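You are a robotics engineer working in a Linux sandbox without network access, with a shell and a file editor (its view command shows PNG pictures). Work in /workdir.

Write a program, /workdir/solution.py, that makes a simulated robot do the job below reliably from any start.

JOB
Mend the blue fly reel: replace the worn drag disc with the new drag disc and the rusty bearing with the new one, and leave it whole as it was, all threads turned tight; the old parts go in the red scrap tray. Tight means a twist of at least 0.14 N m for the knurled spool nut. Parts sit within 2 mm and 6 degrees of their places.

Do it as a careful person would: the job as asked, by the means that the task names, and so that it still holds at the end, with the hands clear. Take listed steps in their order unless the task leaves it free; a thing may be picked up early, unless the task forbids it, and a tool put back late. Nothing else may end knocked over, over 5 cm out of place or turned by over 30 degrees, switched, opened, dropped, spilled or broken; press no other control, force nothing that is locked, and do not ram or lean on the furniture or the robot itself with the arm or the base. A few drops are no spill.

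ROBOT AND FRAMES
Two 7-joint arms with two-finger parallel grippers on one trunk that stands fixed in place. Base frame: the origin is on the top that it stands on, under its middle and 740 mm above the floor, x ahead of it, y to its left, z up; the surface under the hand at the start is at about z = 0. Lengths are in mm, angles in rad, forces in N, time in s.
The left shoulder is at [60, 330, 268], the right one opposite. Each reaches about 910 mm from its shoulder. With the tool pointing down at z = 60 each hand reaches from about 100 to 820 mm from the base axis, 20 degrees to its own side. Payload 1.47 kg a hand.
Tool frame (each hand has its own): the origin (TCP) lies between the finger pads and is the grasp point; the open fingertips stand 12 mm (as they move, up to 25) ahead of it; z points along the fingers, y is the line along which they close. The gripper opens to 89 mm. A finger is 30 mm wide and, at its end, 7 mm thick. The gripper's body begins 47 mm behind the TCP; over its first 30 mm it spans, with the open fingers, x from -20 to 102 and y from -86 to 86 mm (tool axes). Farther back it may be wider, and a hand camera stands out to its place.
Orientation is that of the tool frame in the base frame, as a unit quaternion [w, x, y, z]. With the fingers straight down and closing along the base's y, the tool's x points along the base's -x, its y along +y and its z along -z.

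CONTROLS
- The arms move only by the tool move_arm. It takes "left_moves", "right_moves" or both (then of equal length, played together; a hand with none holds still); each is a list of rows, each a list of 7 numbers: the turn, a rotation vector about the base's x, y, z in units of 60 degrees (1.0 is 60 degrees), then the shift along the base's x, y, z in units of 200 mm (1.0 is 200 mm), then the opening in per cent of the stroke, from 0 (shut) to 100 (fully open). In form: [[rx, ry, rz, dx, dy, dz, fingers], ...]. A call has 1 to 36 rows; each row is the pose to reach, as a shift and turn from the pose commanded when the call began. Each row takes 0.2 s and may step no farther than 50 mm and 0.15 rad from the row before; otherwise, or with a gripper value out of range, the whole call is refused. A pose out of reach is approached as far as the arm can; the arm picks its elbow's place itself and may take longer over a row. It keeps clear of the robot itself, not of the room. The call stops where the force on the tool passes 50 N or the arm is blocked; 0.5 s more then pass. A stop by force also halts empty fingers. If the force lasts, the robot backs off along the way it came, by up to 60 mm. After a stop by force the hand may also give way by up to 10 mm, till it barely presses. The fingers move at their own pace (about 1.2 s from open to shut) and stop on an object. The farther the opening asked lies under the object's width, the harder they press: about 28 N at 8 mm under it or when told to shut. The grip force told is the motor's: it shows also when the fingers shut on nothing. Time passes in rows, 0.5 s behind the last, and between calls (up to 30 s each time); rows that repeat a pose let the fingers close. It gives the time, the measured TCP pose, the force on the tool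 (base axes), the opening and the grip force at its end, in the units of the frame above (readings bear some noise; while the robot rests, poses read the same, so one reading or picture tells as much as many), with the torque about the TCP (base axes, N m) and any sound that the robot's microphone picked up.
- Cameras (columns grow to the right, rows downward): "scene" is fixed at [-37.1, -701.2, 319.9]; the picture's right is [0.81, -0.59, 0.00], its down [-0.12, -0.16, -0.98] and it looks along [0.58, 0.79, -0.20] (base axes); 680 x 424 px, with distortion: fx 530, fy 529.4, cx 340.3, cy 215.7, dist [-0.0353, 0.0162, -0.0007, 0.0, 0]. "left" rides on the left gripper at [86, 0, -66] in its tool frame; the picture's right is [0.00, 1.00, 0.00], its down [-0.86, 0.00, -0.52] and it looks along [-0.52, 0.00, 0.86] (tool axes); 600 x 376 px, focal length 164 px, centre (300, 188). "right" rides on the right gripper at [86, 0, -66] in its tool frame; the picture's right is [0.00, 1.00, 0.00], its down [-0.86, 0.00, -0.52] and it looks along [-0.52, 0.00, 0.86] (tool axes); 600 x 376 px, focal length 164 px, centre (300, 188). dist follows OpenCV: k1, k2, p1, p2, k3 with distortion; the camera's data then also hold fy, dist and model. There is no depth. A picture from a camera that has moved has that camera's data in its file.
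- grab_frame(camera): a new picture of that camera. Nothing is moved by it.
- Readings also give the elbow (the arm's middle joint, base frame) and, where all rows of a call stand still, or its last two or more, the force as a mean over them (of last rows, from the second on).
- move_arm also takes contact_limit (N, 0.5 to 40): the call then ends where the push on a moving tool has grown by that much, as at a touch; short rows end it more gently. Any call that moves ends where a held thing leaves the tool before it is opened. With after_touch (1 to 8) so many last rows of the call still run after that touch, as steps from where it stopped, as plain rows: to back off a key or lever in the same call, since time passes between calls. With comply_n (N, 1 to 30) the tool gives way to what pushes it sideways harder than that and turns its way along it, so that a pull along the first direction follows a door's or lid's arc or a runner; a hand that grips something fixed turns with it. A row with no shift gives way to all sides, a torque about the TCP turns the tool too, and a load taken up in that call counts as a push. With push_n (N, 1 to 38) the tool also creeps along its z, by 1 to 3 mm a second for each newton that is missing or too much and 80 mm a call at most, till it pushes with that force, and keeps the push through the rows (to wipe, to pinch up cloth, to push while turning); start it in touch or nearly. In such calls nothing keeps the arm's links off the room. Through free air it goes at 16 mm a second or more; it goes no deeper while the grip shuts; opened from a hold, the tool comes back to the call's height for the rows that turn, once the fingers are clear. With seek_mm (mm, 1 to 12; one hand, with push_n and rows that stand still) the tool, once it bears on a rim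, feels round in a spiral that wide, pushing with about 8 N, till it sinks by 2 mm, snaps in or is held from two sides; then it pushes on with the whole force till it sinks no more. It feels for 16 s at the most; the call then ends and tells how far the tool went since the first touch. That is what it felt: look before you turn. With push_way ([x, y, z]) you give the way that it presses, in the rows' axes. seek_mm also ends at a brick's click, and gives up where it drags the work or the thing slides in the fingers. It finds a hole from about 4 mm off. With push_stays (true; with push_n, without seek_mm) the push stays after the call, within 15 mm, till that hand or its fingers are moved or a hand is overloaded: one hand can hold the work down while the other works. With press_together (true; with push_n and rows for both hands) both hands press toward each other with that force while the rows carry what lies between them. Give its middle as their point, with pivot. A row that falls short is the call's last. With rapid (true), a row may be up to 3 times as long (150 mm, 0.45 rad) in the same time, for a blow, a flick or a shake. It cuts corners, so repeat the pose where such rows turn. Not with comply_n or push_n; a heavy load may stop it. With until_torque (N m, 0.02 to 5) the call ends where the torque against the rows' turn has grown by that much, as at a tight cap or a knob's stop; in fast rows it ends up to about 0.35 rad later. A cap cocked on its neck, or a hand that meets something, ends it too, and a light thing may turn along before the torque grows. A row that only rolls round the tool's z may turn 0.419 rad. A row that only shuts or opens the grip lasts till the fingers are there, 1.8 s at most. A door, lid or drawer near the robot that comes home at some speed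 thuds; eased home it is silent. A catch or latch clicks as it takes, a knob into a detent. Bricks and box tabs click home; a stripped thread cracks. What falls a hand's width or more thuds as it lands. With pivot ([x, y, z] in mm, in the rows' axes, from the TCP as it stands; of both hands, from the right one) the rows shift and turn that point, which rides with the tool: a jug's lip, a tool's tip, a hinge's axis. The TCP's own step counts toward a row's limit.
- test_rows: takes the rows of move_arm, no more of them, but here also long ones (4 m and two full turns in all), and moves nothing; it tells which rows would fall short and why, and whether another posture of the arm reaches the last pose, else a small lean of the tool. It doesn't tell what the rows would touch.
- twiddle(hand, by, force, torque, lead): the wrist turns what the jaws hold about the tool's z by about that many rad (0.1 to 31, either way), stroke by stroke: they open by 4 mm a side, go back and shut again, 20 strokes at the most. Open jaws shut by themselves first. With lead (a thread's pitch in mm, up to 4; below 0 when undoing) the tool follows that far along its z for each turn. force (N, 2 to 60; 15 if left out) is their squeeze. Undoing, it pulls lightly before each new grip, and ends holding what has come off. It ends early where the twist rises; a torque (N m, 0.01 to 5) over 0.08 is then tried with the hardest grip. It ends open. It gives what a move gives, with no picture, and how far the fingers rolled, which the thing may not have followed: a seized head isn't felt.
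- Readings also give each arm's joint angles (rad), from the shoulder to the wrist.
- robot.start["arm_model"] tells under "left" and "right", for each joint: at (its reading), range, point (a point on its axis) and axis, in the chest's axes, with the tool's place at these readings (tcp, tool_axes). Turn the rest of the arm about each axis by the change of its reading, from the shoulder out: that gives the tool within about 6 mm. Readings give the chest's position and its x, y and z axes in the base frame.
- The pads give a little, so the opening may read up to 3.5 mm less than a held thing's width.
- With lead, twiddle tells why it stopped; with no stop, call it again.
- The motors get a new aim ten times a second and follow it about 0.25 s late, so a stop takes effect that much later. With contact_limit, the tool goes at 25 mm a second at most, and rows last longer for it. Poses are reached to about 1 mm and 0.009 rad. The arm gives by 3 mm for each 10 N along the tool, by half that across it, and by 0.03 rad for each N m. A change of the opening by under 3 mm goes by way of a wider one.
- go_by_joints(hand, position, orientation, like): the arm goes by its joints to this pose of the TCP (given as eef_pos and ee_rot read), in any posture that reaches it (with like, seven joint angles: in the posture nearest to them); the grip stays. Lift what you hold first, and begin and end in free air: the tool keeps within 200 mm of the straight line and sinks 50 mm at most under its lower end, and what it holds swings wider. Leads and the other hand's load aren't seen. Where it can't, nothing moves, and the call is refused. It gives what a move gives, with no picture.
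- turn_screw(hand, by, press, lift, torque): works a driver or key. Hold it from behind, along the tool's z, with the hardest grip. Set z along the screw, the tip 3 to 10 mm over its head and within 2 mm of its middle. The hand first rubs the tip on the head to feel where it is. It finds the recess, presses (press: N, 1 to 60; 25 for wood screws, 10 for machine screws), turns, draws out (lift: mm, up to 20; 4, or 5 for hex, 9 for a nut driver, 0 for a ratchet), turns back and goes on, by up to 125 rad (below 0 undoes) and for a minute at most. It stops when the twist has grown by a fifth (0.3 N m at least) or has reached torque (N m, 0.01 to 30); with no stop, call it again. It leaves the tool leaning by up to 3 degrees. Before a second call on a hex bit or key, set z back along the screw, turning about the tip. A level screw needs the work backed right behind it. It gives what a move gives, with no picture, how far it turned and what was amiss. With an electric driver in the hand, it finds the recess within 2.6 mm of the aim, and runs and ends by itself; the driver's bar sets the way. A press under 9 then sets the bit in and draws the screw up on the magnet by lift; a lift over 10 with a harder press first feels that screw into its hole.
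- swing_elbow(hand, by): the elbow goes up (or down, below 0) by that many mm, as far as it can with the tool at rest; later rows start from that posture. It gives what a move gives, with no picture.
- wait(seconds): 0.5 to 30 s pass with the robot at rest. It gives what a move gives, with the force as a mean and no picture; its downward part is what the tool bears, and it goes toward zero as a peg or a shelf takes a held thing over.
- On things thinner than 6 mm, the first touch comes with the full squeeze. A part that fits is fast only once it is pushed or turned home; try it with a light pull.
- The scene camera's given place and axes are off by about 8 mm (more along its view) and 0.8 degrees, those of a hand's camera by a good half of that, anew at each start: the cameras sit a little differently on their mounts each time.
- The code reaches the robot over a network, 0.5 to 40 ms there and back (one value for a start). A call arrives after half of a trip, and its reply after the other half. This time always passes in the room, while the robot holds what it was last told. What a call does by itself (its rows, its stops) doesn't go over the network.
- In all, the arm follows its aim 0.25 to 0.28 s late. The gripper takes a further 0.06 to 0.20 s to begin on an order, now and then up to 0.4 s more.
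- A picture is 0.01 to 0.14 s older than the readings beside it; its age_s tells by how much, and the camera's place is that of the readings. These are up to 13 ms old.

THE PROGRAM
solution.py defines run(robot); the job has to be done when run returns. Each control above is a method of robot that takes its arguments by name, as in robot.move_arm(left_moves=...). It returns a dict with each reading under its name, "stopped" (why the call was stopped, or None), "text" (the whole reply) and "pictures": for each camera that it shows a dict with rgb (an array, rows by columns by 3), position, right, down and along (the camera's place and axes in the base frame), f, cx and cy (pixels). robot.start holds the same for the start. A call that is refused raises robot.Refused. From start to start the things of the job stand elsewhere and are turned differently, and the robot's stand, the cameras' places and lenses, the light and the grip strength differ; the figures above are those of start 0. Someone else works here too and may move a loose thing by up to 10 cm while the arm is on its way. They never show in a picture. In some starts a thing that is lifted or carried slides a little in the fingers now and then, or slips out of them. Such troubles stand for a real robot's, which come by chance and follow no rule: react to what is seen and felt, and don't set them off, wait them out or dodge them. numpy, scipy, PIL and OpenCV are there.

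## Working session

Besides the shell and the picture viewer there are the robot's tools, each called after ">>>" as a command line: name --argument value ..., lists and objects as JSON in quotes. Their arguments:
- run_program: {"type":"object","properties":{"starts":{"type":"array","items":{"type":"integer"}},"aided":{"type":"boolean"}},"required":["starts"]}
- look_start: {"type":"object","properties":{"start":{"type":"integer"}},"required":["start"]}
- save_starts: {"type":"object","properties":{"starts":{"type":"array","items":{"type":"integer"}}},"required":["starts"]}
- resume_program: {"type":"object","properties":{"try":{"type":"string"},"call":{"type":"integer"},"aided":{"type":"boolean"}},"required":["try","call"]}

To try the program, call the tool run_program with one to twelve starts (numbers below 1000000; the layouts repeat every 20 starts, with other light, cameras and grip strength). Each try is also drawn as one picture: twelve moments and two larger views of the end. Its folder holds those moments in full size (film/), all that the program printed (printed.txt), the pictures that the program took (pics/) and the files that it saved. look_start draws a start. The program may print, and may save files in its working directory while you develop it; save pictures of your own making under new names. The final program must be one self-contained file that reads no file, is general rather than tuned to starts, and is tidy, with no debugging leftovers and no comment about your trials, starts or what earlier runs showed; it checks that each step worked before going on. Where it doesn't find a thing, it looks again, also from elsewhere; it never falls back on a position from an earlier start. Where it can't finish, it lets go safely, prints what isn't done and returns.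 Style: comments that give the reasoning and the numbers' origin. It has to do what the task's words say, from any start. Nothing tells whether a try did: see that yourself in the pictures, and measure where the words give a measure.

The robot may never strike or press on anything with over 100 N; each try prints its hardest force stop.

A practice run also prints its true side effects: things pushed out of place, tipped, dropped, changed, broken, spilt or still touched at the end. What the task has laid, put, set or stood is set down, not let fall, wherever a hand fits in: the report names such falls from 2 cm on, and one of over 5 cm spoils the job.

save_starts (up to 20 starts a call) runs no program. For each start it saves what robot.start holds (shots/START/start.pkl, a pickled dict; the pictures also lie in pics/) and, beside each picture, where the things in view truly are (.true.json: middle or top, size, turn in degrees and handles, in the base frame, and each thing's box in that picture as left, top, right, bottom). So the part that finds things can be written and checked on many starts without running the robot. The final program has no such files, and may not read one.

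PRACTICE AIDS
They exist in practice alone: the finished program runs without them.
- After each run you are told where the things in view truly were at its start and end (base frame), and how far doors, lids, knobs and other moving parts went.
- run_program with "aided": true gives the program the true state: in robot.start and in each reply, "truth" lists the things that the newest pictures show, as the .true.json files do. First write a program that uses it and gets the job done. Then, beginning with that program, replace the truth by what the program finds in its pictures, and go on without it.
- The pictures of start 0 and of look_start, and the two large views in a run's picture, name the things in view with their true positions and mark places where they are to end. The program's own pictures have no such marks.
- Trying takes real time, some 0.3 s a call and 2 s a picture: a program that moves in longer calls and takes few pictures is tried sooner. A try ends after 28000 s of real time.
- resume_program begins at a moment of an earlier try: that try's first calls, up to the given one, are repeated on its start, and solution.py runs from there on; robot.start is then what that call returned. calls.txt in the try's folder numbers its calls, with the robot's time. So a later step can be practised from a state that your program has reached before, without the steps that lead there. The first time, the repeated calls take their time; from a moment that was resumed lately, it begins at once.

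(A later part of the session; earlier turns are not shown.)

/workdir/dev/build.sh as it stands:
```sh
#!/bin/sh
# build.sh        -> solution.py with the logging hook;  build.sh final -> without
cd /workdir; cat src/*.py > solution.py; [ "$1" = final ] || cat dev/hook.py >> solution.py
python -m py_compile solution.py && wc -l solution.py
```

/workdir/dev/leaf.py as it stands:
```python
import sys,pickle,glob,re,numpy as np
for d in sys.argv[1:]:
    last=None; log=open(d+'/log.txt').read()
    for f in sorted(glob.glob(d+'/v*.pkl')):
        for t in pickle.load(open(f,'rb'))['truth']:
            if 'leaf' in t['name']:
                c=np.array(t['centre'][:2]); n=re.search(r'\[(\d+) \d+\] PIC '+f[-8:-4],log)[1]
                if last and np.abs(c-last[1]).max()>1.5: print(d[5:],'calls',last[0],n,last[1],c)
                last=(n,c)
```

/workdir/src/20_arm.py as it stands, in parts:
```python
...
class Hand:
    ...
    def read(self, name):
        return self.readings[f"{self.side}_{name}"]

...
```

>>> run_program --starts '[302,303,306,318,307,309,322,323,326,338,283,262]' --aided true

```text
start 302: the program ran to its end; ended at 993 s after 391 calls; force stops 0; side effects: none; picture: runs/037_start302/film.png
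truly, at the start (base frame, mm): new drag disc middle [197.0, -309.0, 5.0], turned -26.0 degrees; new bearing middle [12.0, -176.0, 4.0], turned -146.0 degrees; reel spool middle [198.0, -100.0, 52.0], turned -90.0 degrees; knurled spool nut middle [198.0, -100.0, 72.0], turned -90.0 degrees; red scrap tray top [298.0, 200.0, 4.0], turned -93.0 degrees; reel leaflet middle [479.0, -121.0, 133.0], turned -93.0 degrees; reel oil bottle middle [528.0, -620.0, 48.0], turned -90.0 degrees; reel cleaner bottle middle [548.0, -710.0, 70.0], turned -90.0 degrees; scrap tray middle [298.0, 200.0, 11.0], turned -93.0 degrees
truly, at the end (base frame, mm): reel spool middle [198.0, -100.0, 52.0], turned -90.0 degrees; knurled spool nut middle [198.0, -100.0, 72.0], turned -44.0 degrees; worn drag disc middle [299.0, 216.0, 9.0], turned 60.0 degrees; rusty bearing middle [295.0, 166.0, 8.0], turned 180.0 degrees; red scrap tray top [298.0, 200.0, 4.0], turned -93.0 degrees
The reel is mended and the old parts are in the tray.

start 303: the program ran to its end; ended at 1146 s after 402 calls; force stops 0; side effects: none; picture: runs/037_start303/film.png
truly, at the start (base frame, mm): new drag disc middle [19.0, -103.0, 5.0], turned -53.0 degrees; new bearing middle [57.0, -206.0, 4.0], turned -110.0 degrees; reel spool middle [148.0, 0.0, 52.0], turned -90.0 degrees; knurled spool nut middle [148.0, 0.0, 72.0], turned -90.0 degrees; red scrap tray top [248.0, 300.0, 4.0], turned -93.0 degrees; reel leaflet middle [416.0, -17.0, 133.0], turned -100.0 degrees; scrap tray middle [248.0, 300.0, 11.0], turned -93.0 degrees
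truly, at the end (base frame, mm): reel spool middle [148.0, 0.0, 52.0], turned -90.0 degrees; knurled spool nut middle [148.0, 0.0, 72.0], turned -70.0 degrees; worn drag disc middle [248.0, 317.0, 9.0], turned -79.0 degrees; rusty bearing middle [246.0, 266.0, 8.0], turned -75.0 degrees; red scrap tray top [248.0, 300.0, 4.0], turned -93.0 degrees
The reel is mended and the old parts are in the tray.

start 306: the program ran to its end; ended at 1076 s after 430 calls; force stops 0; side effects: none; picture: runs/037_start306/film.png
truly, at the start (base frame, mm): new drag disc middle [154.0, -232.0, 5.0], turned -149.0 degrees; new bearing middle [258.0, -230.0, 4.0], turned -36.0 degrees; reel spool middle [148.0, -50.0, 52.0], turned -90.0 degrees; knurled spool nut middle [148.0, -50.0, 72.0], turned -90.0 degrees; red scrap tray top [248.0, 250.0, 4.0], turned -93.0 degrees; reel leaflet middle [401.0, -140.0, 133.0], turned -92.0 degrees; scrap tray middle [248.0, 250.0, 11.0], turned -93.0 degrees; reel oil bottle middle [478.0, -570.0, 48.0], turned -90.0 degrees
truly, at the end (base frame, mm): reel spool middle [148.0, -50.0, 52.0], turned -90.0 degrees; knurled spool nut middle [148.0, -50.0, 72.0], turned -165.0 degrees; worn drag disc middle [248.0, 266.0, 9.0], turned 75.0 degrees; rusty bearing middle [245.0, 215.0, 8.0], turned 1.0 degrees; red scrap tray top [248.0, 250.0, 4.0], turned -93.0 degrees; reel leaflet middle [401.0, -140.0, 133.0], turned -92.0 degrees
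Trying again: the spool nut has left the fingers.
The reel is mended and the old parts are in the tray.

start 318: the program ran to its end; ended at 1129 s after 474 calls; force stops 0; side effects: none; picture: runs/037_start318/film.png
truly, at the start (base frame, mm): new drag disc middle [30.0, -135.0, 5.0], turned 3.0 degrees; new bearing middle [215.0, -99.0, 4.0], turned -77.0 degrees; reel spool middle [198.0, 50.0, 52.0], turned -90.0 degrees; knurled spool nut middle [198.0, 50.0, 72.0], turned -90.0 degrees; red scrap tray top [298.0, 350.0, 4.0], turned -93.0 degrees; reel leaflet middle [446.0, -48.0, 133.0], turned -101.0 degrees; scrap tray middle [298.0, 350.0, 11.0], turned -93.0 degrees
truly, at the end (base frame, mm): reel spool middle [198.0, 50.0, 52.0], turned -89.0 degrees; knurled spool nut middle [198.0, 50.0, 72.0], turned 105.0 degrees; worn drag disc middle [295.0, 334.0, 9.0], turned -106.0 degrees; rusty bearing middle [298.0, 384.0, 8.0], turned -75.0 degrees; red scrap tray top [298.0, 350.0, 4.0], turned -93.0 degrees
Trying again: the fingers did not close on the spool nut.
The reel is mended and the old parts are in the tray.

start 307: the program ran to its end; ended at 983 s after 479 calls; force stops 0; side effects: none; picture: runs/037_start307/film.png
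truly, at the start (base frame, mm): new drag disc middle [692.0, -156.0, 5.0], turned -63.0 degrees; new bearing middle [682.0, 201.0, 4.0], turned 44.0 degrees; reel spool middle [500.0, 48.0, 52.0], turned 0.0 degrees; knurled spool nut middle [500.0, 48.0, 72.0], turned 0.0 degrees; red scrap tray top [200.0, 148.0, 4.0], turned -3.0 degrees; reel leaflet middle [529.0, 353.0, 133.0], turned -2.0 degrees; scrap tray middle [200.0, 148.0, 11.0], turned -3.0 degrees
truly, at the end (base frame, mm): new drag disc middle [500.0, 48.0, 30.0], turned -90.0 degrees; new bearing middle [500.0, 48.0, 49.0], turned 44.0 degrees; reel spool middle [500.0, 48.0, 52.0], turned -1.0 degrees; knurled spool nut middle [500.0, 48.0, 72.0], turned 44.0 degrees; worn drag disc middle [184.0, 151.0, 9.0], turned 0.0 degrees; rusty bearing middle [234.0, 145.0, 8.0], turned 90.0 degrees; red scrap tray top [200.0, 148.0, 4.0], turned -3.0 degrees; reel leaflet middle [529.0, 353.0, 133.0], turned -2.0 degrees
The reel is mended and the old parts are in the tray.

start 309: the program ran to its end; ended at 932 s after 364 calls; force stops 0; side effects: none; picture: runs/037_start309/film.png
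truly, at the start (base frame, mm): new drag disc middle [536.0, -93.0, 5.0], turned -89.0 degrees; new bearing middle [735.0, -30.0, 4.0], turned -24.0 degrees; reel spool middle [500.0, 48.0, 52.0], turned 0.0 degrees; knurled spool nut middle [500.0, 48.0, 72.0], turned 0.0 degrees; red scrap tray top [200.0, 148.0, 4.0], turned -3.0 degrees; reel leaflet middle [425.0, 336.0, 133.0], turned 2.0 degrees; scrap tray middle [200.0, 148.0, 11.0], turned -3.0 degrees
truly, at the end (base frame, mm): new drag disc middle [500.0, 48.0, 30.0], turned -90.0 degrees; new bearing middle [500.0, 48.0, 49.0], turned -19.0 degrees; reel spool middle [500.0, 48.0, 52.0], turned 0.0 degrees; knurled spool nut middle [500.0, 48.0, 72.0], turned 44.0 degrees; worn drag disc middle [183.0, 150.0, 9.0], turned -45.0 degrees; rusty bearing middle [235.0, 148.0, 8.0], turned -90.0 degrees; red scrap tray top [200.0, 148.0, 4.0], turned -3.0 degrees; reel leaflet middle [425.0, 336.0, 133.0], turned 2.0 degrees
Trying again: the spool nut has not taken the thread.
The reel is mended and the old parts are in the tray.

start 322: the program ran to its end; ended at 1108 s after 456 calls; force stops 0; side effects: none; picture: runs/037_start322/film.png
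truly, at the start (base frame, mm): new drag disc middle [197.0, -309.0, 5.0], turned -26.0 degrees; new bearing middle [12.0, -176.0, 4.0], turned -146.0 degrees; reel spool middle [198.0, -100.0, 52.0], turned -90.0 degrees; knurled spool nut middle [198.0, -100.0, 72.0], turned -90.0 degrees; red scrap tray top [298.0, 200.0, 4.0], turned -93.0 degrees; reel leaflet middle [479.0, -121.0, 133.0], turned -93.0 degrees; reel oil bottle middle [528.0, -620.0, 48.0], turned -90.0 degrees; reel cleaner bottle middle [548.0, -710.0, 70.0], turned -90.0 degrees; scrap tray middle [298.0, 200.0, 11.0], turned -93.0 degrees
truly, at the end (base frame, mm): reel spool middle [198.0, -100.0, 52.0], turned -92.0 degrees; knurled spool nut middle [198.0, -100.0, 72.0], turned 166.0 degrees; worn drag disc middle [299.0, 218.0, 9.0], turned 0.0 degrees; rusty bearing middle [295.0, 167.0, 8.0], turned -179.0 degrees; red scrap tray top [298.0, 200.0, 4.0], turned -93.0 degrees
The reel is mended and the old parts are in the tray.

start 323: the program ran to its end; ended at 1063 s after 374 calls; force stops 0; side effects: none; picture: runs/037_start323/film.png
truly, at the start (base frame, mm): new drag disc middle [19.0, -103.0, 5.0], turned -53.0 degrees; new bearing middle [57.0, -206.0, 4.0], turned -110.0 degrees; reel spool middle [148.0, 0.0, 52.0], turned -90.0 degrees; knurled spool nut middle [148.0, 0.0, 72.0], turned -90.0 degrees; red scrap tray top [248.0, 300.0, 4.0], turned -93.0 degrees; reel leaflet middle [416.0, -17.0, 133.0], turned -100.0 degrees; scrap tray middle [248.0, 300.0, 11.0], turned -93.0 degrees; reel oil bottle middle [478.0, -520.0, 48.0], turned -90.0 degrees
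truly, at the end (base frame, mm): reel spool middle [148.0, 0.0, 52.0], turned -90.0 degrees; knurled spool nut middle [148.0, 0.0, 72.0], turned -55.0 degrees; worn drag disc middle [248.0, 316.0, 9.0], turned -79.0 degrees; rusty bearing middle [249.0, 265.0, 8.0], turned 1.0 degrees; red scrap tray top [248.0, 300.0, 4.0], turned -93.0 degrees
The reel is mended and the old parts are in the tray.

start 326: the program ran to its end; ended at 1151 s after 429 calls; force stops 0; side effects: none; picture: runs/037_start326/film.png
truly, at the start (base frame, mm): new drag disc middle [154.0, -232.0, 5.0], turned -149.0 degrees; new bearing middle [258.0, -230.0, 4.0], turned -36.0 degrees; reel spool middle [148.0, -50.0, 52.0], turned -90.0 degrees; knurled spool nut middle [148.0, -50.0, 72.0], turned -90.0 degrees; red scrap tray top [248.0, 250.0, 4.0], turned -93.0 degrees; reel leaflet middle [401.0, -140.0, 133.0], turned -92.0 degrees; scrap tray middle [248.0, 250.0, 11.0], turned -93.0 degrees; reel oil bottle middle [478.0, -570.0, 48.0], turned -90.0 degrees
truly, at the end (base frame, mm): reel spool middle [148.0, -50.0, 52.0], turned -90.0 degrees; knurled spool nut middle [148.0, -50.0, 72.0], turned 51.0 degrees; worn drag disc middle [248.0, 268.0, 9.0], turned 75.0 degrees; rusty bearing middle [243.0, 215.0, 8.0], turned 75.0 degrees; red scrap tray top [248.0, 250.0, 4.0], turned -93.0 degrees; reel leaflet middle [401.0, -140.0, 133.0], turned -92.0 degrees
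The reel is mended and the old parts are in the tray.

start 338: the program ran to its end; ended at 938 s after 344 calls; force stops 0; side effects: none; picture: runs/037_start338/film.png
truly, at the start (base frame, mm): new drag disc middle [30.0, -135.0, 5.0], turned 3.0 degrees; new bearing middle [215.0, -99.0, 4.0], turned -77.0 degrees; reel spool middle [198.0, 50.0, 52.0], turned -90.0 degrees; knurled spool nut middle [198.0, 50.0, 72.0], turned -90.0 degrees; red scrap tray top [298.0, 350.0, 4.0], turned -93.0 degrees; reel leaflet middle [446.0, -48.0, 133.0], turned -101.0 degrees; scrap tray middle [298.0, 350.0, 11.0], turned -93.0 degrees
truly, at the end (base frame, mm): reel spool middle [198.0, 50.0, 52.0], turned -90.0 degrees; knurled spool nut middle [198.0, 50.0, 72.0], turned 35.0 degrees; worn drag disc middle [295.0, 335.0, 9.0], turned -105.0 degrees; rusty bearing middle [300.0, 384.0, 8.0], turned -73.0 degrees; red scrap tray top [298.0, 350.0, 4.0], turned -93.0 degrees
The reel is mended and the old parts are in the tray.

start 283: the program ran to its end; ended at 1345 s after 503 calls; force stops 0; side effects: none; picture: runs/037_start283/film.png
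truly, at the start (base frame, mm): new drag disc middle [19.0, -103.0, 5.0], turned -53.0 degrees; new bearing middle [57.0, -206.0, 4.0], turned -110.0 degrees; reel spool middle [148.0, 0.0, 52.0], turned -90.0 degrees; knurled spool nut middle [148.0, 0.0, 72.0], turned -90.0 degrees; red scrap tray top [248.0, 300.0, 4.0], turned -93.0 degrees; reel leaflet middle [416.0, -17.0, 133.0], turned -100.0 degrees; scrap tray middle [248.0, 300.0, 11.0], turned -93.0 degrees
truly, at the end (base frame, mm): new drag disc middle [148.0, 0.0, 30.0], turned 90.0 degrees; clutch plate middle [148.0, 0.0, 40.0], turned -90.0 degrees; new bearing middle [148.0, 0.0, 49.0], turned -166.0 degrees; reel spool middle [148.0, 0.0, 52.0], turned -90.0 degrees; knurled spool nut middle [148.0, 0.0, 72.0], turned -13.0 degrees; worn drag disc middle [249.0, 316.0, 9.0], turned 26.0 degrees; rusty bearing middle [245.0, 265.0, 8.0], turned -76.0 degrees; red scrap tray top [248.0, 300.0, 4.0], turned -93.0 degrees
Trying again: the fingers did not close on the new bearing.
The reel is mended and the old parts are in the tray.

start 262: the program ran to its end; ended at 1172 s after 508 calls; force stops 0; side effects: none; picture: runs/037_start262/film.png
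truly, at the start (base frame, mm): new drag disc middle [197.0, -309.0, 5.0], turned -26.0 degrees; new bearing middle [12.0, -176.0, 4.0], turned -146.0 degrees; reel spool middle [198.0, -100.0, 52.0], turned -90.0 degrees; knurled spool nut middle [198.0, -100.0, 72.0], turned -90.0 degrees; red scrap tray top [298.0, 200.0, 4.0], turned -93.0 degrees; reel leaflet middle [479.0, -121.0, 133.0], turned -93.0 degrees; reel oil bottle middle [528.0, -620.0, 48.0], turned -90.0 degrees; scrap tray middle [298.0, 200.0, 11.0], turned -93.0 degrees; reel cleaner bottle middle [548.0, -710.0, 70.0], turned -90.0 degrees
truly, at the end (base frame, mm): reel spool middle [198.0, -100.0, 52.0], turned -90.0 degrees; knurled spool nut middle [198.0, -100.0, 72.0], turned 170.0 degrees; worn drag disc middle [300.0, 216.0, 9.0], turned 60.0 degrees; rusty bearing middle [296.0, 166.0, 8.0], turned -180.0 degrees; red scrap tray top [298.0, 200.0, 4.0], turned -93.0 degrees
Trying again: the clutch plate has left the fingers.
The reel is mended and the old parts are in the tray.
```

```bash
cd /workdir; cat > dev/seated.py <<'E'
import re,sys,glob
exp={'new drag ':25,'clutch pl':34,'new beari':45,'reel spoo':28}
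for f in sorted(glob.glob('runs/%s_start*/log.txt'%sys.argv[1])):
    T=open(f).read(); bad=[]
    for m in re.finditer(r'\[(\d+) \d+\] SEATED (.*?) likeness (\S+) (\[.*\])',T):
        for n,xy,z,yaw,tilt in eval(m[4]):
            if n in exp and (abs(z[0]-exp[n])>0.6 or tilt>1): bad.append((m[1],n,z,tilt))
    print(f[5:-8],'seeks',T.count('seek_mm'),'likes',re.findall(r'SEATED .*? likeness (\S+)',T),'clutch yaw',re.findall(r"'clutch pl', \[.*?\], \[.*?\], (\S+),",T)[-1:],bad)
E
python dev/seated.py 037; grep -n "!! pick\|!! screw" runs/037_start{318,309,283}/log.txt | cut -c1-120; grep -c "leant on\|was blocked" runs/037*/log.txt | cut -d: -f2| tr '\n' ' '; python dev/leaf.py runs/037_* | cut -c1-150
```

```text
037_start262 seeks 1 likes ['0.96', '0.86', '0.82', '0.96'] clutch yaw ['-80.0'] []
037_start283 seeks 0 likes ['0.97', '1.00', '0.86', '0.88'] clutch yaw ['-90.0'] []
037_start302 seeks 0 likes ['0.99', '0.97', '0.94', '0.95'] clutch yaw ['-90.0'] []
037_start303 seeks 0 likes ['0.72', '0.88', '0.77', '0.89'] clutch yaw ['-90.0'] []
037_start306 seeks 1 likes ['0.92', '0.81', '0.91', '0.96'] clutch yaw ['-90.0'] []
037_start307 seeks 0 likes ['0.92', '0.92', '0.91', '0.96'] clutch yaw ['0.0'] []
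037_start309 seeks 1 likes ['1.00', '0.83', '0.76', '0.94'] clutch yaw ['0.0'] []
037_start318 seeks 1 likes ['1.00', '0.80', '0.91', '0.87'] clutch yaw ['-90.0'] []
037_start322 seeks 2 likes ['1.00', '0.76', '0.87', '0.95'] clutch yaw ['-93.0'] []
037_start323 seeks 0 likes ['0.94', '0.80', '0.87', '0.97'] clutch yaw ['-90.0'] []
037_start326 seeks 5 likes ['0.91', '0.76', '0.84', '0.94'] clutch yaw ['-90.0'] []
037_start338 seeks 0 likes ['1.00', '0.74', '0.90', '0.86'] clutch yaw ['-90.0'] []
runs/037_start318/log.txt:388:[348 794] !! pick Setback('the fingers did not close on the spool nut')
runs/037_start318/log.txt:390:[348 794] !! screw_on Setback('the fingers did not close on the spool nut')
runs/037_start309/log.txt:364:[311 710] !! screw_on Setback('the spool nut has not taken the thread')
runs/037_start283/log.txt:335:[284 801] !! pick Setback('the fingers did not close on the new bearing')
0 0 0 0 0 0 0 0 0 0 0 0 
```

```bash
cd /workdir; dev/sg 037_start318 339 348 140; grep -m1 LIE runs/037_start318/log.txt | cut -c1-190; dev/sg 037_start309 302 312 170; dev/sg 037_start283 274 284 140;  grep -m1 LIE runs/037_start283/log.txt | cut -c1-190; grep "push_n" runs/037_start326/log.txt | sed -E 's/el \[[^]]*\] j \[[^]]*\]//' | cut -c1-200
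```

```text
[340 782]    sees spool nut [160, -81, 0] e[-0.3, -0.6]
[341 783]   . l n1 [160.1, -79.8, 110.5] h-90 F [0.1, 0.2, -0.7] g 41.3  
[342 788]   . l n20 contact=6 [160.3, -81.4, 52.1] h-90 F [0.4, -1, 0.1] g 41.3  
[343 789]   . l n3 contact=6 [160.1, -81.1, 42.4] h-90 F [0.4, 0.5, 0.1] g 41.3  
[344 790]   . l n5 contact=6 [159.8, -79.3, 28.8] h-90 F [0, -0.2, 0.9] g 41.3  
[345 791]   . l n1 [159.6, -80.9, 29.1] h-90 F [-0.2, 0.5, -0.3] g 41.3  
[346 792]   . l n1 [159.6, -80.8, 29.1] h-90 F [0.8, 0, -0.1] g 41.3  
[347 793]   . l n1 [159.6, -80.8, 29] h-90 F [-0.2, 0.3, -0.2] g 17.7  
[348 794]   . l n1 [159.6, -80.8, 29] h-90 F [0.3, 0.7, 0] g 35.6  
[348 794] !! pick Setback('the fingers did not close on the spool nut')
[348 794] RECOVER left spool nut
[376 828] LIE spool nut case 0 n6 at [160.0, -81.0] merit 0.74 [130.7, -171.5, 4.9] tilt 1 dir -70 TRUE [131.0, -171.0, 6.0] t0 err 1.0 cpu 10
[302 694] PIC v034 present HELD true offset [-1.8, -0.3] dz -0.7 tilt 0 yaw 90.0
[304 699]   . r n20 [500.8, 47.5, 115.5] h120 F [1.1, -0.3, -0.5] g 26.7  
[304 699] ELB miss 5
[305 701]   . r n3 contact=4 [499.6, 48.8, 105.1] h120 F [-0.9, 3, -1.8] g 26.9  STOP 3: contact; the commanded pose now lies on the row's line, as far along as the tool 
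[306 702]   . r n4 push_n=6 [499.5, 49, 105.1] h120 F [-5.1, -1, 7.8] g 26.9  
[307 705]   . r n10 push_n=6 until_t=0.12 [500.8, 47.1, 104.5] h-46 F [-3.9, -3.1, 6.8] g 26.8  
[308 706]   . r n1 [500.7, 47.1, 104.5] h-46 F [0.7, -1.8, -0.9] g 26.8  
[310 708]   . r n1 [500.7, 47.1, 104.5] h-46 F [-0.8, -3.2, 3.2] g 26.8  
[311 710]   . r n10 push_n=2 [499.6, 49, 105.1] h138 F [-0.1, 1.3, 1.9] g 27.2  
[311 710] RECOVER right spool nut
[312 712]   . r n2 contact=15 [500.2, 47.7, 113.1] h137 F [-0.6, -0.2, -0.4] g 27.2  
[312 712] LAY_ASIDE right
[274 787]   . r n20 [66.4, -196.7, 132.7] h87 F [-0.3, 0.6, 0.1] g 35.9  
[275 788]   . r n2 [58.4, -208.6, 112.8] h91 F [-0.4, -0.1, 0.2] g 35.9  
[275 788] ELB miss 4
[277 789]    sees new bearing [57, -206, 0] e[0.4, 0]
[278 791]   . r n1 [57.7, -206.7, 112.8] h91 F [0, 0.4, -0.5] g 35.9  
[279 795]   . r n20 contact=6 [56.9, -206, 52.6] h91 F [0.1, -0.1, 0] g 35.9  
[280 796]   . r n3 contact=6 [57.4, -205.3, 44.2] h91 F [0.3, 0, 0.2] g 35.9  
[281 798]   . r n5 contact=6 [56.6, -205.8, 31.7] h91 F [0.4, 0.7, -0.3] g 35.9  
[282 799]   . r n1 [57.3, -205.6, 30.9] h91 F [0.4, -0.6, 0] g 35.9  
[283 800]   . r n1 [57.3, -205.6, 30.9] h91 F [0.1, -0.2, -0.7] g 11.8  
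[284 801]   . r n1 [57.3, -205.6, 30.8] h91 F [0, -0.5, 0.6] g 29.3  
[284 801] !! pick Setback('the fingers did not close on the new bearing')
[284 801] RECOVER right new bearing
[316 849] LIE new bearing case 0 n6 at [57.0, -206.0] merit 0.35 [0.1, -155.7, 5.5] tilt 22 dir -38 TRUE [-1.0, -155.0, 4.0] t0 err 2.2 cpu 15
[246 660]   . move_arm r right_m=33 push_n=5 [147.9, -49.7, 55.6] h42 F [2.9, -1.8, 4.9] g 49.5  
[247 662]   . move_arm r right_m=10 push_n=5 [147.9, -49.7, 55.6] h42 F [2.4, -1.1, 3.6] g 49.5  
[248 679]   . move_arm r right_m=2 push_n=5 seek_mm=4 [152.5, -50.4, 56.9] h43 F [-2.2, -0.8, 5.8] g 49.5   the right tool went since the first touch: [4.5, -0.4, 1.0]
[249 686]   . move_arm r right_m=2 push_n=5 seek_mm=4 [148.3, -49.7, 55.7] h42 F [1.2, -0.2, 2.0] g 49.5  stopped in row 2 (right hand): it sank and bears again, or is held from two sides; the command
[250 689]   . move_arm r right_m=10 push_n=5 [148.4, -49.7, 55.6] h42 F [0.3, -2.7, 5.7] g 49.5  
[252 692]   . move_arm r right_m=11 push_n=5 [146.8, -49.1, 57.1] h48 F [-0.3, -2.2, 6.6] g 49.5  
[253 709]   . move_arm r right_m=2 push_n=5 seek_mm=4 [147.1, -46.0, 56.5] h47 F [-2.2, -2.4, 5.5] g 49.5   the right tool went since the first touch: [0.3, 3.0, -0.3]
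[254 719]   . move_arm r right_m=2 push_n=5 seek_mm=4 [149.0, -50.0, 55.8] h47 F [-0.1, 0.4, 0.2] g 49.5  stopped in row 2 (right hand): it sank and bears again, or is held from two sides; the command
[256 723]   . move_arm r right_m=12 push_n=5 [148.2, -49.4, 49.2] h38 F [1.9, -1.2, 4.9] g 49.5  
[297 790]   . move_arm l left_mo=28 push_n=5 [147.3, -49.8, 71.7] h-5 F [2.2, 2.8, 0.6] g 18.7  
[298 793]   . move_arm l left_mo=10 push_n=5 [147.1, -50.0, 64.8] h-5 F [-0.3, 3.4, 5.8] g 18.7  
[348 884]   . move_arm l left_mo=22 push_n=5 [146.4, -50.8, 100.8] h-90 F [-0.1, 1.2, 6.0] g 21.5  
[349 889]   . move_arm l left_mo=21 push_n=5 [146.4, -50.8, 100.8] h-90 F [0.7, 0.2, 3.6] g 21.5  
[350 894]   . move_arm l left_mo=2 push_n=5 seek_mm=4 [148.8, -49.9, 71.9] h-90 F [-0.1, -0.3, 0.9] g 21.5  stopped in row 2 (left hand): it sank and bears again, or is held from two sides; the comman
[377 934]   . move_arm l left_mo=31 push_n=5 [147.8, -49.8, 83.3] h-90 F [1.4, -0.7, 2.4] g 24.7  
[404 975]   . move_arm l left_mo=4 push_n=6 [148.3, -49.8, 101.8] h-0 F [2.4, 2.8, 6.7] g 26.7  
[405 978]   . move_arm l left_mo=10 push_n=6 until_t=0.12 [147.6, -50.0, 101.0] h-166 F [-0.5, 3.2, 4.8] g 26.7  
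```

```bash
cd /workdir; cat dev/inject.py; dev/build.sh; (echo '_FIRST=[0,0,1,2,2,3,4,5,6,7,7,8]; _PER=1; _RANGE=(5,110)'; cat dev/inject.py) >> solution.py
```

```text
# ---- dev: drops things on purpose
import random as _rnd
_INJ={'first':_rnd.choice(_FIRST),'step':-1,'left':0,'target':None}
_call0=Hand.call
def _call(self,control,**kw):
    rp=_S['rep']; key=self.side+'_moves'
    if control=='move_arm' and rp.held and _INJ['left']>0 and 'push_n' not in kw and _tb.extract_stack()[-4].name=='travel' and not any(f.name=='salvage' for f in _tb.extract_stack()):
        rows=kw[key]; pos=self.aim_position+200*np.array(rows)[:,3:6]
        d=length(pos[:,:2]-rp.bench.reel.xy); T=_INJ['target']
        ok=[i for i in range(len(rows)) if abs(d[i]-T)<11 and pos[i,2]-rp.hang>50]
        if ok:
            _INJ['left']-=1; _INJ['target']=_rnd.uniform(*_RANGE); i=ok[0]
            rows=[list(r) for r in rows[:i+1]]
            _call0(self,control,**{key:rows})
            _call0(self,control,**{key:[[0]*6+[100*(self.gap+8)/STROKE]]}); self.robot.wait(seconds=1.0)
            rep=dict(_call0(self,control,**{key:[[0]*6+[100*self.opening/STROKE]]})); rep['stopped']='dropped'
            self.look(); t=_S['truth'].get(_TN.get(rp.held.name,rp.held.name))
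            _log('DROP',rp.held.name,'at d=%.0f'%d[i],t and ('-> d=%.0f'%length(t['centre'][:2]-rp.bench.reel.xy),t['centre'],t['foot_top_z'],'tilt',t['tilt']))
            return rep
    return _call0(self,control,**kw)
Hand.call=_call
_insist1=Repair.insist
def _insist(self,step,part):
    _INJ['step']+=1
    _INJ['left']=_PER if _INJ['step']>=_INJ['first'] else 0; _INJ['target']=_rnd.uniform(*_RANGE)
    return _insist1(self,step,part)
Repair.insist=_insist
2048 solution.py
```

>>> run_program --starts '[340,341,342,343,344,346,347,348,350,352,355,358]' --aided true

```text
start 340: the program ran to its end; ended at 1537 s after 718 calls; force stops 0; side effects: none; picture: runs/038_start340/film.png
truly, at the start (base frame, mm): new drag disc middle [364.0, -241.0, 5.0], turned -158.0 degrees; new bearing middle [354.0, 125.0, 4.0], turned -43.0 degrees; reel spool middle [348.0, 0.0, 52.0], turned -90.0 degrees; knurled spool nut middle [348.0, 0.0, 72.0], turned -90.0 degrees; red scrap tray top [448.0, 300.0, 4.0], turned -93.0 degrees; reel leaflet middle [598.0, -26.0, 133.0], turned -80.0 degrees; scrap tray middle [448.0, 300.0, 11.0], turned -93.0 degrees
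truly, at the end (base frame, mm): new drag disc middle [348.0, 0.0, 30.0], turned -179.0 degrees; clutch plate middle [348.0, 1.0, 40.0], turned -87.0 degrees; new bearing middle [348.0, 0.0, 49.0], turned -26.0 degrees; reel spool middle [348.0, 0.0, 52.0], turned -87.0 degrees; knurled spool nut middle [348.0, 0.0, 72.0], turned 77.0 degrees; worn drag disc middle [449.0, 317.0, 9.0], turned -77.0 degrees; rusty bearing middle [448.0, 265.0, 8.0], turned -75.0 degrees; red scrap tray top [448.0, 300.0, 4.0], turned -93.0 degrees
Trying again: the clutch plate has left the fingers.
Trying again: the new bearing has left the fingers.
Trying again: the spool has left the fingers.
Trying again: the spool nut has left the fingers.
The reel is mended and the old parts are in the tray.

start 341: the program ran to its end; ended at 2157 s after 1110 calls; force stops 0; side effects: none; picture: runs/038_start341/film.png
truly, at the start (base frame, mm): new drag disc middle [225.0, -166.0, 5.0], turned -175.0 degrees; new bearing middle [218.0, -255.0, 4.0], turned -37.0 degrees; reel spool middle [248.0, 0.0, 52.0], turned -90.0 degrees; knurled spool nut middle [248.0, 0.0, 72.0], turned -90.0 degrees; red scrap tray top [348.0, 300.0, 4.0], turned -93.0 degrees; reel leaflet middle [499.0, -112.0, 133.0], turned -80.0 degrees; scrap tray middle [348.0, 300.0, 11.0], turned -93.0 degrees
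truly, at the end (base frame, mm): reel spool middle [248.0, 0.0, 52.0], turned -89.0 degrees; knurled spool nut middle [248.0, 0.0, 72.0], turned 5.0 degrees; worn drag disc middle [350.0, 317.0, 9.0], turned -33.0 degrees; rusty bearing middle [349.0, 266.0, 8.0], turned -75.0 degrees; red scrap tray top [348.0, 300.0, 4.0], turned -93.0 degrees
Trying again: the new drag disc has left the fingers.
Trying again: the new drag disc has left the fingers.
Trying again: the clutch plate has left the fingers.
Trying again: the new bearing has left the fingers.
Trying again: the new bearing met something on its way down.
Trying again: the new bearing does not show on the table.
Trying again: the new bearing has left the fingers.
Trying again: the spool has left the fingers.
Trying again: the spool nut has left the fingers.
Trying again: the fingers did not close on the spool nut.
The reel is mended and the old parts are in the tray.

start 342: the program ran to its end; ended at 3565 s after 1836 calls; force stops 0; side effects: none; picture: runs/038_start342/film.png
truly, at the start (base frame, mm): new drag disc middle [197.0, -309.0, 5.0], turned -26.0 degrees; new bearing middle [12.0, -176.0, 4.0], turned -146.0 degrees; reel spool middle [198.0, -100.0, 52.0], turned -90.0 degrees; knurled spool nut middle [198.0, -100.0, 72.0], turned -90.0 degrees; red scrap tray top [298.0, 200.0, 4.0], turned -93.0 degrees; reel oil bottle middle [528.0, -620.0, 48.0], turned -90.0 degrees; reel leaflet middle [479.0, -121.0, 133.0], turned -93.0 degrees; reel cleaner bottle middle [548.0, -710.0, 70.0], turned -90.0 degrees
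truly, at the end (base frame, mm): reel spool middle [198.0, -100.0, 52.0], turned -90.0 degrees; knurled spool nut middle [198.0, -100.0, 72.0], turned 153.0 degrees; worn drag disc middle [302.0, 217.0, 9.0], turned -93.0 degrees; rusty bearing middle [297.0, 166.0, 8.0], turned -28.0 degrees; red scrap tray top [298.0, 200.0, 4.0], turned -93.0 degrees
Trying again: the spool nut has left the fingers.
Trying again: the spool has left the fingers.
Trying again: the rusty bearing has left the fingers.
Trying again: the clutch plate has left the fingers.
Trying again: the worn drag disc has left the fingers.
Trying again: the worn drag disc has left the fingers.
Trying again: the new drag disc has left the fingers.
Trying again: the new drag disc has left the fingers.
Trying again: the clutch plate has left the fingers.
Trying again: the new bearing has left the fingers.
Trying again: the spool has left the fingers.
Trying again: the spool nut has left the fingers.
The reel is mended and the old parts are in the tray.

start 343: the program ran to its end; ended at 2438 s after 1145 calls; force stops 0; side effects: none; picture: runs/038_start343/film.png
truly, at the start (base frame, mm): new drag disc middle [19.0, -103.0, 5.0], turned -53.0 degrees; new bearing middle [57.0, -206.0, 4.0], turned -110.0 degrees; reel spool middle [148.0, 0.0, 52.0], turned -90.0 degrees; knurled spool nut middle [148.0, 0.0, 72.0], turned -90.0 degrees; red scrap tray top [248.0, 300.0, 4.0], turned -93.0 degrees; reel leaflet middle [416.0, -17.0, 133.0], turned -100.0 degrees; scrap tray middle [248.0, 300.0, 11.0], turned -93.0 degrees; reel oil bottle middle [478.0, -520.0, 48.0], turned -90.0 degrees
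truly, at the end (base frame, mm): reel spool middle [148.0, 0.0, 52.0], turned -89.0 degrees; knurled spool nut middle [148.0, 0.0, 72.0], turned -118.0 degrees; worn drag disc middle [247.0, 317.0, 9.0], turned -43.0 degrees; rusty bearing middle [245.0, 264.0, 8.0], turned 0.0 degrees; red scrap tray top [248.0, 300.0, 4.0], turned -93.0 degrees
Trying again: the worn drag disc has left the fingers.
Trying again: the new drag disc has left the fingers.
Trying again: the fingers did not close on the new drag disc.
Trying again: the clutch plate has left the fingers.
Trying again: the new bearing has left the fingers.
Trying again: the spool has left the fingers.
Trying again: the spool nut has left the fingers.
The reel is mended and the old parts are in the tray.

start 344: the program ran to its end; ended at 1715 s after 795 calls; force stops 0; side effects: none; picture: runs/038_start344/film.png
truly, at the start (base frame, mm): new drag disc middle [309.0, -347.0, 5.0], turned 78.0 degrees; new bearing middle [229.0, -182.0, 4.0], turned 145.0 degrees; reel spool middle [298.0, 0.0, 52.0], turned -90.0 degrees; knurled spool nut middle [298.0, 0.0, 72.0], turned -90.0 degrees; red scrap tray top [398.0, 300.0, 4.0], turned -93.0 degrees; reel leaflet middle [551.0, -153.0, 133.0], turned -90.0 degrees; scrap tray middle [398.0, 300.0, 11.0], turned -93.0 degrees
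truly, at the end (base frame, mm): new drag disc middle [298.0, 0.0, 30.0], turned 90.0 degrees; clutch plate middle [298.0, 0.0, 40.0], turned -90.0 degrees; new bearing middle [298.0, 0.0, 49.0], turned 97.0 degrees; reel spool middle [127.0, -79.0, 48.0], turned 68.0 degrees; knurled spool nut middle [300.0, 140.0, 6.0], turned -17.0 degrees; worn drag disc middle [402.0, 316.0, 9.0], turned -77.0 degrees; rusty bearing middle [398.0, 267.0, 8.0], turned -75.0 degrees; red scrap tray top [398.0, 300.0, 4.0], turned -93.0 degrees
Trying again: the spool has left the fingers.
Trying again: the new bearing has left the fingers.
Trying again: the spool has left the fingers.
Trying again: the fingers met something on their way down.
Trying again: the spool has left the fingers.
Trying again: the spool has left the fingers.
Trying again: the fingers met something on their way down.
Trying again: the fingers met something on their way down.
Trying again: the fingers met something on their way down.
Stopped: no attempt with the spool worked. Not done: fit the spool, tighten the spool nut, turn back the spool.

start 346: the program ran to its end; ended at 1358 s after 633 calls; force stops 0; side effects: none; picture: runs/038_start346/film.png
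truly, at the start (base frame, mm): new drag disc middle [154.0, -232.0, 5.0], turned -149.0 degrees; new bearing middle [258.0, -230.0, 4.0], turned -36.0 degrees; reel spool middle [148.0, -50.0, 52.0], turned -90.0 degrees; knurled spool nut middle [148.0, -50.0, 72.0], turned -90.0 degrees; red scrap tray top [248.0, 250.0, 4.0], turned -93.0 degrees; reel leaflet middle [401.0, -140.0, 133.0], turned -92.0 degrees; scrap tray middle [248.0, 250.0, 11.0], turned -93.0 degrees; reel oil bottle middle [478.0, -570.0, 48.0], turned -90.0 degrees
truly, at the end (base frame, mm): new drag disc middle [154.0, -232.0, 5.0], turned -149.0 degrees; clutch plate middle [169.0, 104.0, 39.0], turned -84.0 degrees; new bearing middle [258.0, -230.0, 4.0], turned -36.0 degrees; reel spool middle [201.0, 99.0, 24.0], turned -90.0 degrees; knurled spool nut middle [210.0, -180.0, 6.0], turned 148.0 degrees; worn drag disc middle [148.0, -50.0, 30.0], turned -90.0 degrees; rusty bearing middle [247.0, 217.0, 8.0], turned 75.0 degrees; red scrap tray top [248.0, 250.0, 4.0], turned -93.0 degrees; reel leaflet middle [401.0, -140.0, 133.0], turned -92.0 degrees
Trying again: the clutch plate has left the fingers.
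Trying again: the fingers did not close on the clutch plate.
Trying again: the fingers did not close on the clutch plate.
Stopped: the clutch plate is nowhere to be seen. Not done: take off the clutch plate, scrap the worn drag disc, fit the new drag disc, fit the clutch plate, fit the new bearing, fit the spool, tighten the spool nut, turn back the spool.

start 347: the program ran to its end; ended at 83 s after 37 calls; force stops 0; side effects: none; picture: runs/038_start347/film.png
truly, at the start (base frame, mm): new drag disc middle [692.0, -156.0, 5.0], turned -63.0 degrees; new bearing middle [682.0, 201.0, 4.0], turned 44.0 degrees; reel spool middle [500.0, 48.0, 52.0], turned 0.0 degrees; knurled spool nut middle [500.0, 48.0, 72.0], turned 0.0 degrees; red scrap tray top [200.0, 148.0, 4.0], turned -3.0 degrees; reel leaflet middle [529.0, 353.0, 133.0], turned -2.0 degrees; scrap tray middle [200.0, 148.0, 11.0], turned -3.0 degrees
truly, at the end (base frame, mm): new drag disc middle [692.0, -156.0, 5.0], turned -63.0 degrees; new bearing middle [682.0, 201.0, 4.0], turned 44.0 degrees; reel spool middle [500.0, 48.0, 52.0], turned 0.0 degrees; knurled spool nut middle [500.0, 48.0, 72.0], turned 0.0 degrees; red scrap tray top [200.0, 148.0, 4.0], turned -3.0 degrees; reel leaflet middle [529.0, 353.0, 133.0], turned -2.0 degrees
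Stopped: the reel cannot be measured. Not done: take off the spool nut, take off the spool, scrap the rusty bearing, take off the clutch plate, scrap the worn drag disc, fit the new drag disc, fit the clutch plate, fit the new bearing, fit the spool, tighten the spool nut, turn back the spool.

start 348: the program ran to its end; ended at 3875 s after 1967 calls; force stops 0; side effects: none; picture: runs/038_start348/film.png
truly, at the start (base frame, mm): new drag disc middle [322.0, -434.0, 5.0], turned -130.0 degrees; new bearing middle [317.0, -343.0, 4.0], turned 56.0 degrees; reel spool middle [248.0, -100.0, 52.0], turned -90.0 degrees; knurled spool nut middle [248.0, -100.0, 72.0], turned -90.0 degrees; red scrap tray top [348.0, 200.0, 4.0], turned -93.0 degrees; reel leaflet middle [510.0, -114.0, 133.0], turned -90.0 degrees; reel oil bottle middle [578.0, -620.0, 48.0], turned -90.0 degrees; reel cleaner bottle middle [598.0, -710.0, 70.0], turned -90.0 degrees; scrap tray middle [348.0, 200.0, 11.0], turned -93.0 degrees
truly, at the end (base frame, mm): reel spool middle [248.0, -100.0, 52.0], turned -90.0 degrees; knurled spool nut middle [248.0, -100.0, 72.0], turned 179.0 degrees; worn drag disc middle [350.0, 218.0, 9.0], turned -165.0 degrees; rusty bearing middle [347.0, 166.0, 8.0], turned -105.0 degrees; red scrap tray top [348.0, 200.0, 4.0], turned -93.0 degrees
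Trying again: the rusty bearing has left the fingers.
Trying again: the clutch plate has left the fingers.
Trying again: the worn drag disc has left the fingers.
Trying again: the worn drag disc has left the fingers.
Trying again: the fingers met something on their way down.
Trying again: the worn drag disc has left the fingers.
Trying again: the new drag disc has left the fingers.
Trying again: the new drag disc has left the fingers.
Trying again: the fingers did not close on the new drag disc.
Trying again: the new drag disc has left the fingers.
Trying again: the clutch plate has left the fingers.
Trying again: the clutch plate has left the fingers.
Trying again: the new bearing has left the fingers.
Trying again: the spool has left the fingers.
Trying again: the spool nut has left the fingers.
The reel is mended and the old parts are in the tray.

start 350: the program ran to its end; ended at 2495 s after 1274 calls; force stops 0; side effects: none; picture: runs/038_start350/film.png
truly, at the start (base frame, mm): new drag disc middle [300.0, -187.0, 5.0], turned 27.0 degrees; new bearing middle [206.0, -178.0, 4.0], turned -122.0 degrees; reel spool middle [198.0, -50.0, 52.0], turned -90.0 degrees; knurled spool nut middle [198.0, -50.0, 72.0], turned -90.0 degrees; red scrap tray top [298.0, 250.0, 4.0], turned -93.0 degrees; reel leaflet middle [498.0, -160.0, 133.0], turned -93.0 degrees; scrap tray middle [298.0, 250.0, 11.0], turned -93.0 degrees; reel oil bottle middle [528.0, -570.0, 48.0], turned -90.0 degrees; reel cleaner bottle middle [548.0, -660.0, 70.0], turned -90.0 degrees
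truly, at the end (base frame, mm): reel spool middle [198.0, -50.0, 52.0], turned -88.0 degrees; knurled spool nut middle [198.0, -50.0, 72.0], turned -64.0 degrees; worn drag disc middle [298.0, 268.0, 9.0], turned -68.0 degrees; rusty bearing middle [298.0, 218.0, 8.0], turned 42.0 degrees; red scrap tray top [298.0, 250.0, 4.0], turned -93.0 degrees; reel leaflet middle [498.0, -160.0, 133.0], turned -93.0 degrees
Trying again: the spool has left the fingers.
Trying again: the rusty bearing has left the fingers.
Trying again: the clutch plate has left the fingers.
Trying again: the worn drag disc has left the fingers.
Trying again: the new drag disc has left the fingers.
Trying again: the clutch plate has left the fingers.
Trying again: the new bearing has left the fingers.
Trying again: the left hand was held up on its way.
Trying again: the spool has left the fingers.
Trying again: the spool nut has left the fingers.
The reel is mended and the old parts are in the tray.

start 352: the program ran to its end; ended at 1671 s after 874 calls; force stops 1, the hardest at 50 N; side effects: none; picture: runs/038_start352/film.png
truly, at the start (base frame, mm): new drag disc middle [199.0, -222.0, 5.0], turned -25.0 degrees; new bearing middle [347.0, -189.0, 4.0], turned 65.0 degrees; reel spool middle [248.0, -50.0, 52.0], turned -90.0 degrees; knurled spool nut middle [248.0, -50.0, 72.0], turned -90.0 degrees; red scrap tray top [348.0, 250.0, 4.0], turned -93.0 degrees; reel leaflet middle [554.0, -131.0, 133.0], turned -91.0 degrees; scrap tray middle [348.0, 250.0, 11.0], turned -93.0 degrees; reel oil bottle middle [578.0, -570.0, 48.0], turned -90.0 degrees
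truly, at the end (base frame, mm): new drag disc middle [248.0, -50.0, 30.0], turned 0.0 degrees; clutch plate middle [315.0, 21.0, 18.0], turned -25.0 degrees; new bearing middle [274.0, -73.0, 33.0], turned 56.0 degrees; reel spool middle [249.0, 110.0, 24.0], turned -90.0 degrees; knurled spool nut middle [284.0, -190.0, 6.0], turned -45.0 degrees; worn drag disc middle [350.0, 268.0, 9.0], turned -120.0 degrees; rusty bearing middle [348.0, 217.0, 8.0], turned -75.0 degrees; red scrap tray top [348.0, 250.0, 4.0], turned -93.0 degrees
Trying again: the clutch plate has left the fingers.
Trying again: the new bearing has left the fingers.
Trying again: the clutch plate has left the fingers.
Trying again: the fingers did not close on the clutch plate.
Trying again: the right hand was held up on its way.
Trying again: no hand gets over the clutch plate.
Trying again: the clutch plate has left the fingers.
Trying again: the clutch plate has left the fingers.
Trying again: the clutch plate has left the fingers.
Stopped: no attempt with the clutch plate worked. Not done: fit the new bearing, fit the spool, tighten the spool nut, turn back the spool.

start 355: the program ran to its end; ended at 1832 s after 823 calls; force stops 0; side effects: none; picture: runs/038_start355/film.png
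truly, at the start (base frame, mm): new drag disc middle [420.0, -309.0, 5.0], turned -50.0 degrees; new bearing middle [450.0, -232.0, 4.0], turned 90.0 degrees; reel spool middle [298.0, -100.0, 52.0], turned -90.0 degrees; knurled spool nut middle [298.0, -100.0, 72.0], turned -90.0 degrees; red scrap tray top [398.0, 200.0, 4.0], turned -93.0 degrees; scrap tray middle [398.0, 200.0, 11.0], turned -93.0 degrees; reel leaflet middle [596.0, -151.0, 133.0], turned -88.0 degrees
truly, at the end (base frame, mm): new drag disc middle [298.0, -100.0, 30.0], turned -90.0 degrees; clutch plate middle [298.0, -100.0, 40.0], turned -62.0 degrees; new bearing middle [298.0, -100.0, 49.0], turned 107.0 degrees; reel spool middle [298.0, -100.0, 52.0], turned -89.0 degrees; knurled spool nut middle [298.0, -100.0, 72.0], turned 52.0 degrees; worn drag disc middle [403.0, 217.0, 9.0], turned -120.0 degrees; rusty bearing middle [398.0, 166.0, 8.0], turned 0.0 degrees; red scrap tray top [398.0, 200.0, 4.0], turned -93.0 degrees
Trying again: the clutch plate has left the fingers.
Trying again: the new bearing has left the fingers.
Trying again: the spool has left the fingers.
Trying again: the fingers met something on their way down.
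Trying again: the spool nut has left the fingers.
The reel is mended and the old parts are in the tray.

start 358: the program ran to its end; ended at 3561 s after 1830 calls; force stops 0; side effects: none; picture: runs/038_start358/film.png
truly, at the start (base frame, mm): new drag disc middle [30.0, -135.0, 5.0], turned 3.0 degrees; new bearing middle [215.0, -99.0, 4.0], turned -77.0 degrees; reel spool middle [198.0, 50.0, 52.0], turned -90.0 degrees; knurled spool nut middle [198.0, 50.0, 72.0], turned -90.0 degrees; red scrap tray top [298.0, 350.0, 4.0], turned -93.0 degrees; reel leaflet middle [446.0, -48.0, 133.0], turned -101.0 degrees; scrap tray middle [298.0, 350.0, 11.0], turned -93.0 degrees
truly, at the end (base frame, mm): new drag disc middle [114.0, -121.0, 5.0], turned 23.0 degrees; reel spool middle [198.0, 50.0, 51.0], turned -90.0 degrees; knurled spool nut middle [198.0, 50.0, 72.0], turned 108.0 degrees; worn drag disc middle [296.0, 333.0, 9.0], turned 11.0 degrees; rusty bearing middle [300.0, 384.0, 8.0], turned -62.0 degrees; red scrap tray top [298.0, 350.0, 4.0], turned -93.0 degrees
Trying again: the spool has left the fingers.
Trying again: the rusty bearing has left the fingers.
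Trying again: the fingers met something on their way down.
Trying again: the clutch plate has left the fingers.
Trying again: the worn drag disc has left the fingers.
Trying again: the fingers did not close on the worn drag disc.
Trying again: the worn drag disc does not show in the tray.
Trying again: the new drag disc has left the fingers.
Trying again: the clutch plate has left the fingers.
Trying again: the fingers met something on their way down.
Trying again: the clutch plate has left the fingers.
Trying again: the new bearing has left the fingers.
Trying again: the spool has left the fingers.
Trying again: the spool nut has left the fingers.
The reel is mended and the old parts are in the tray.
```

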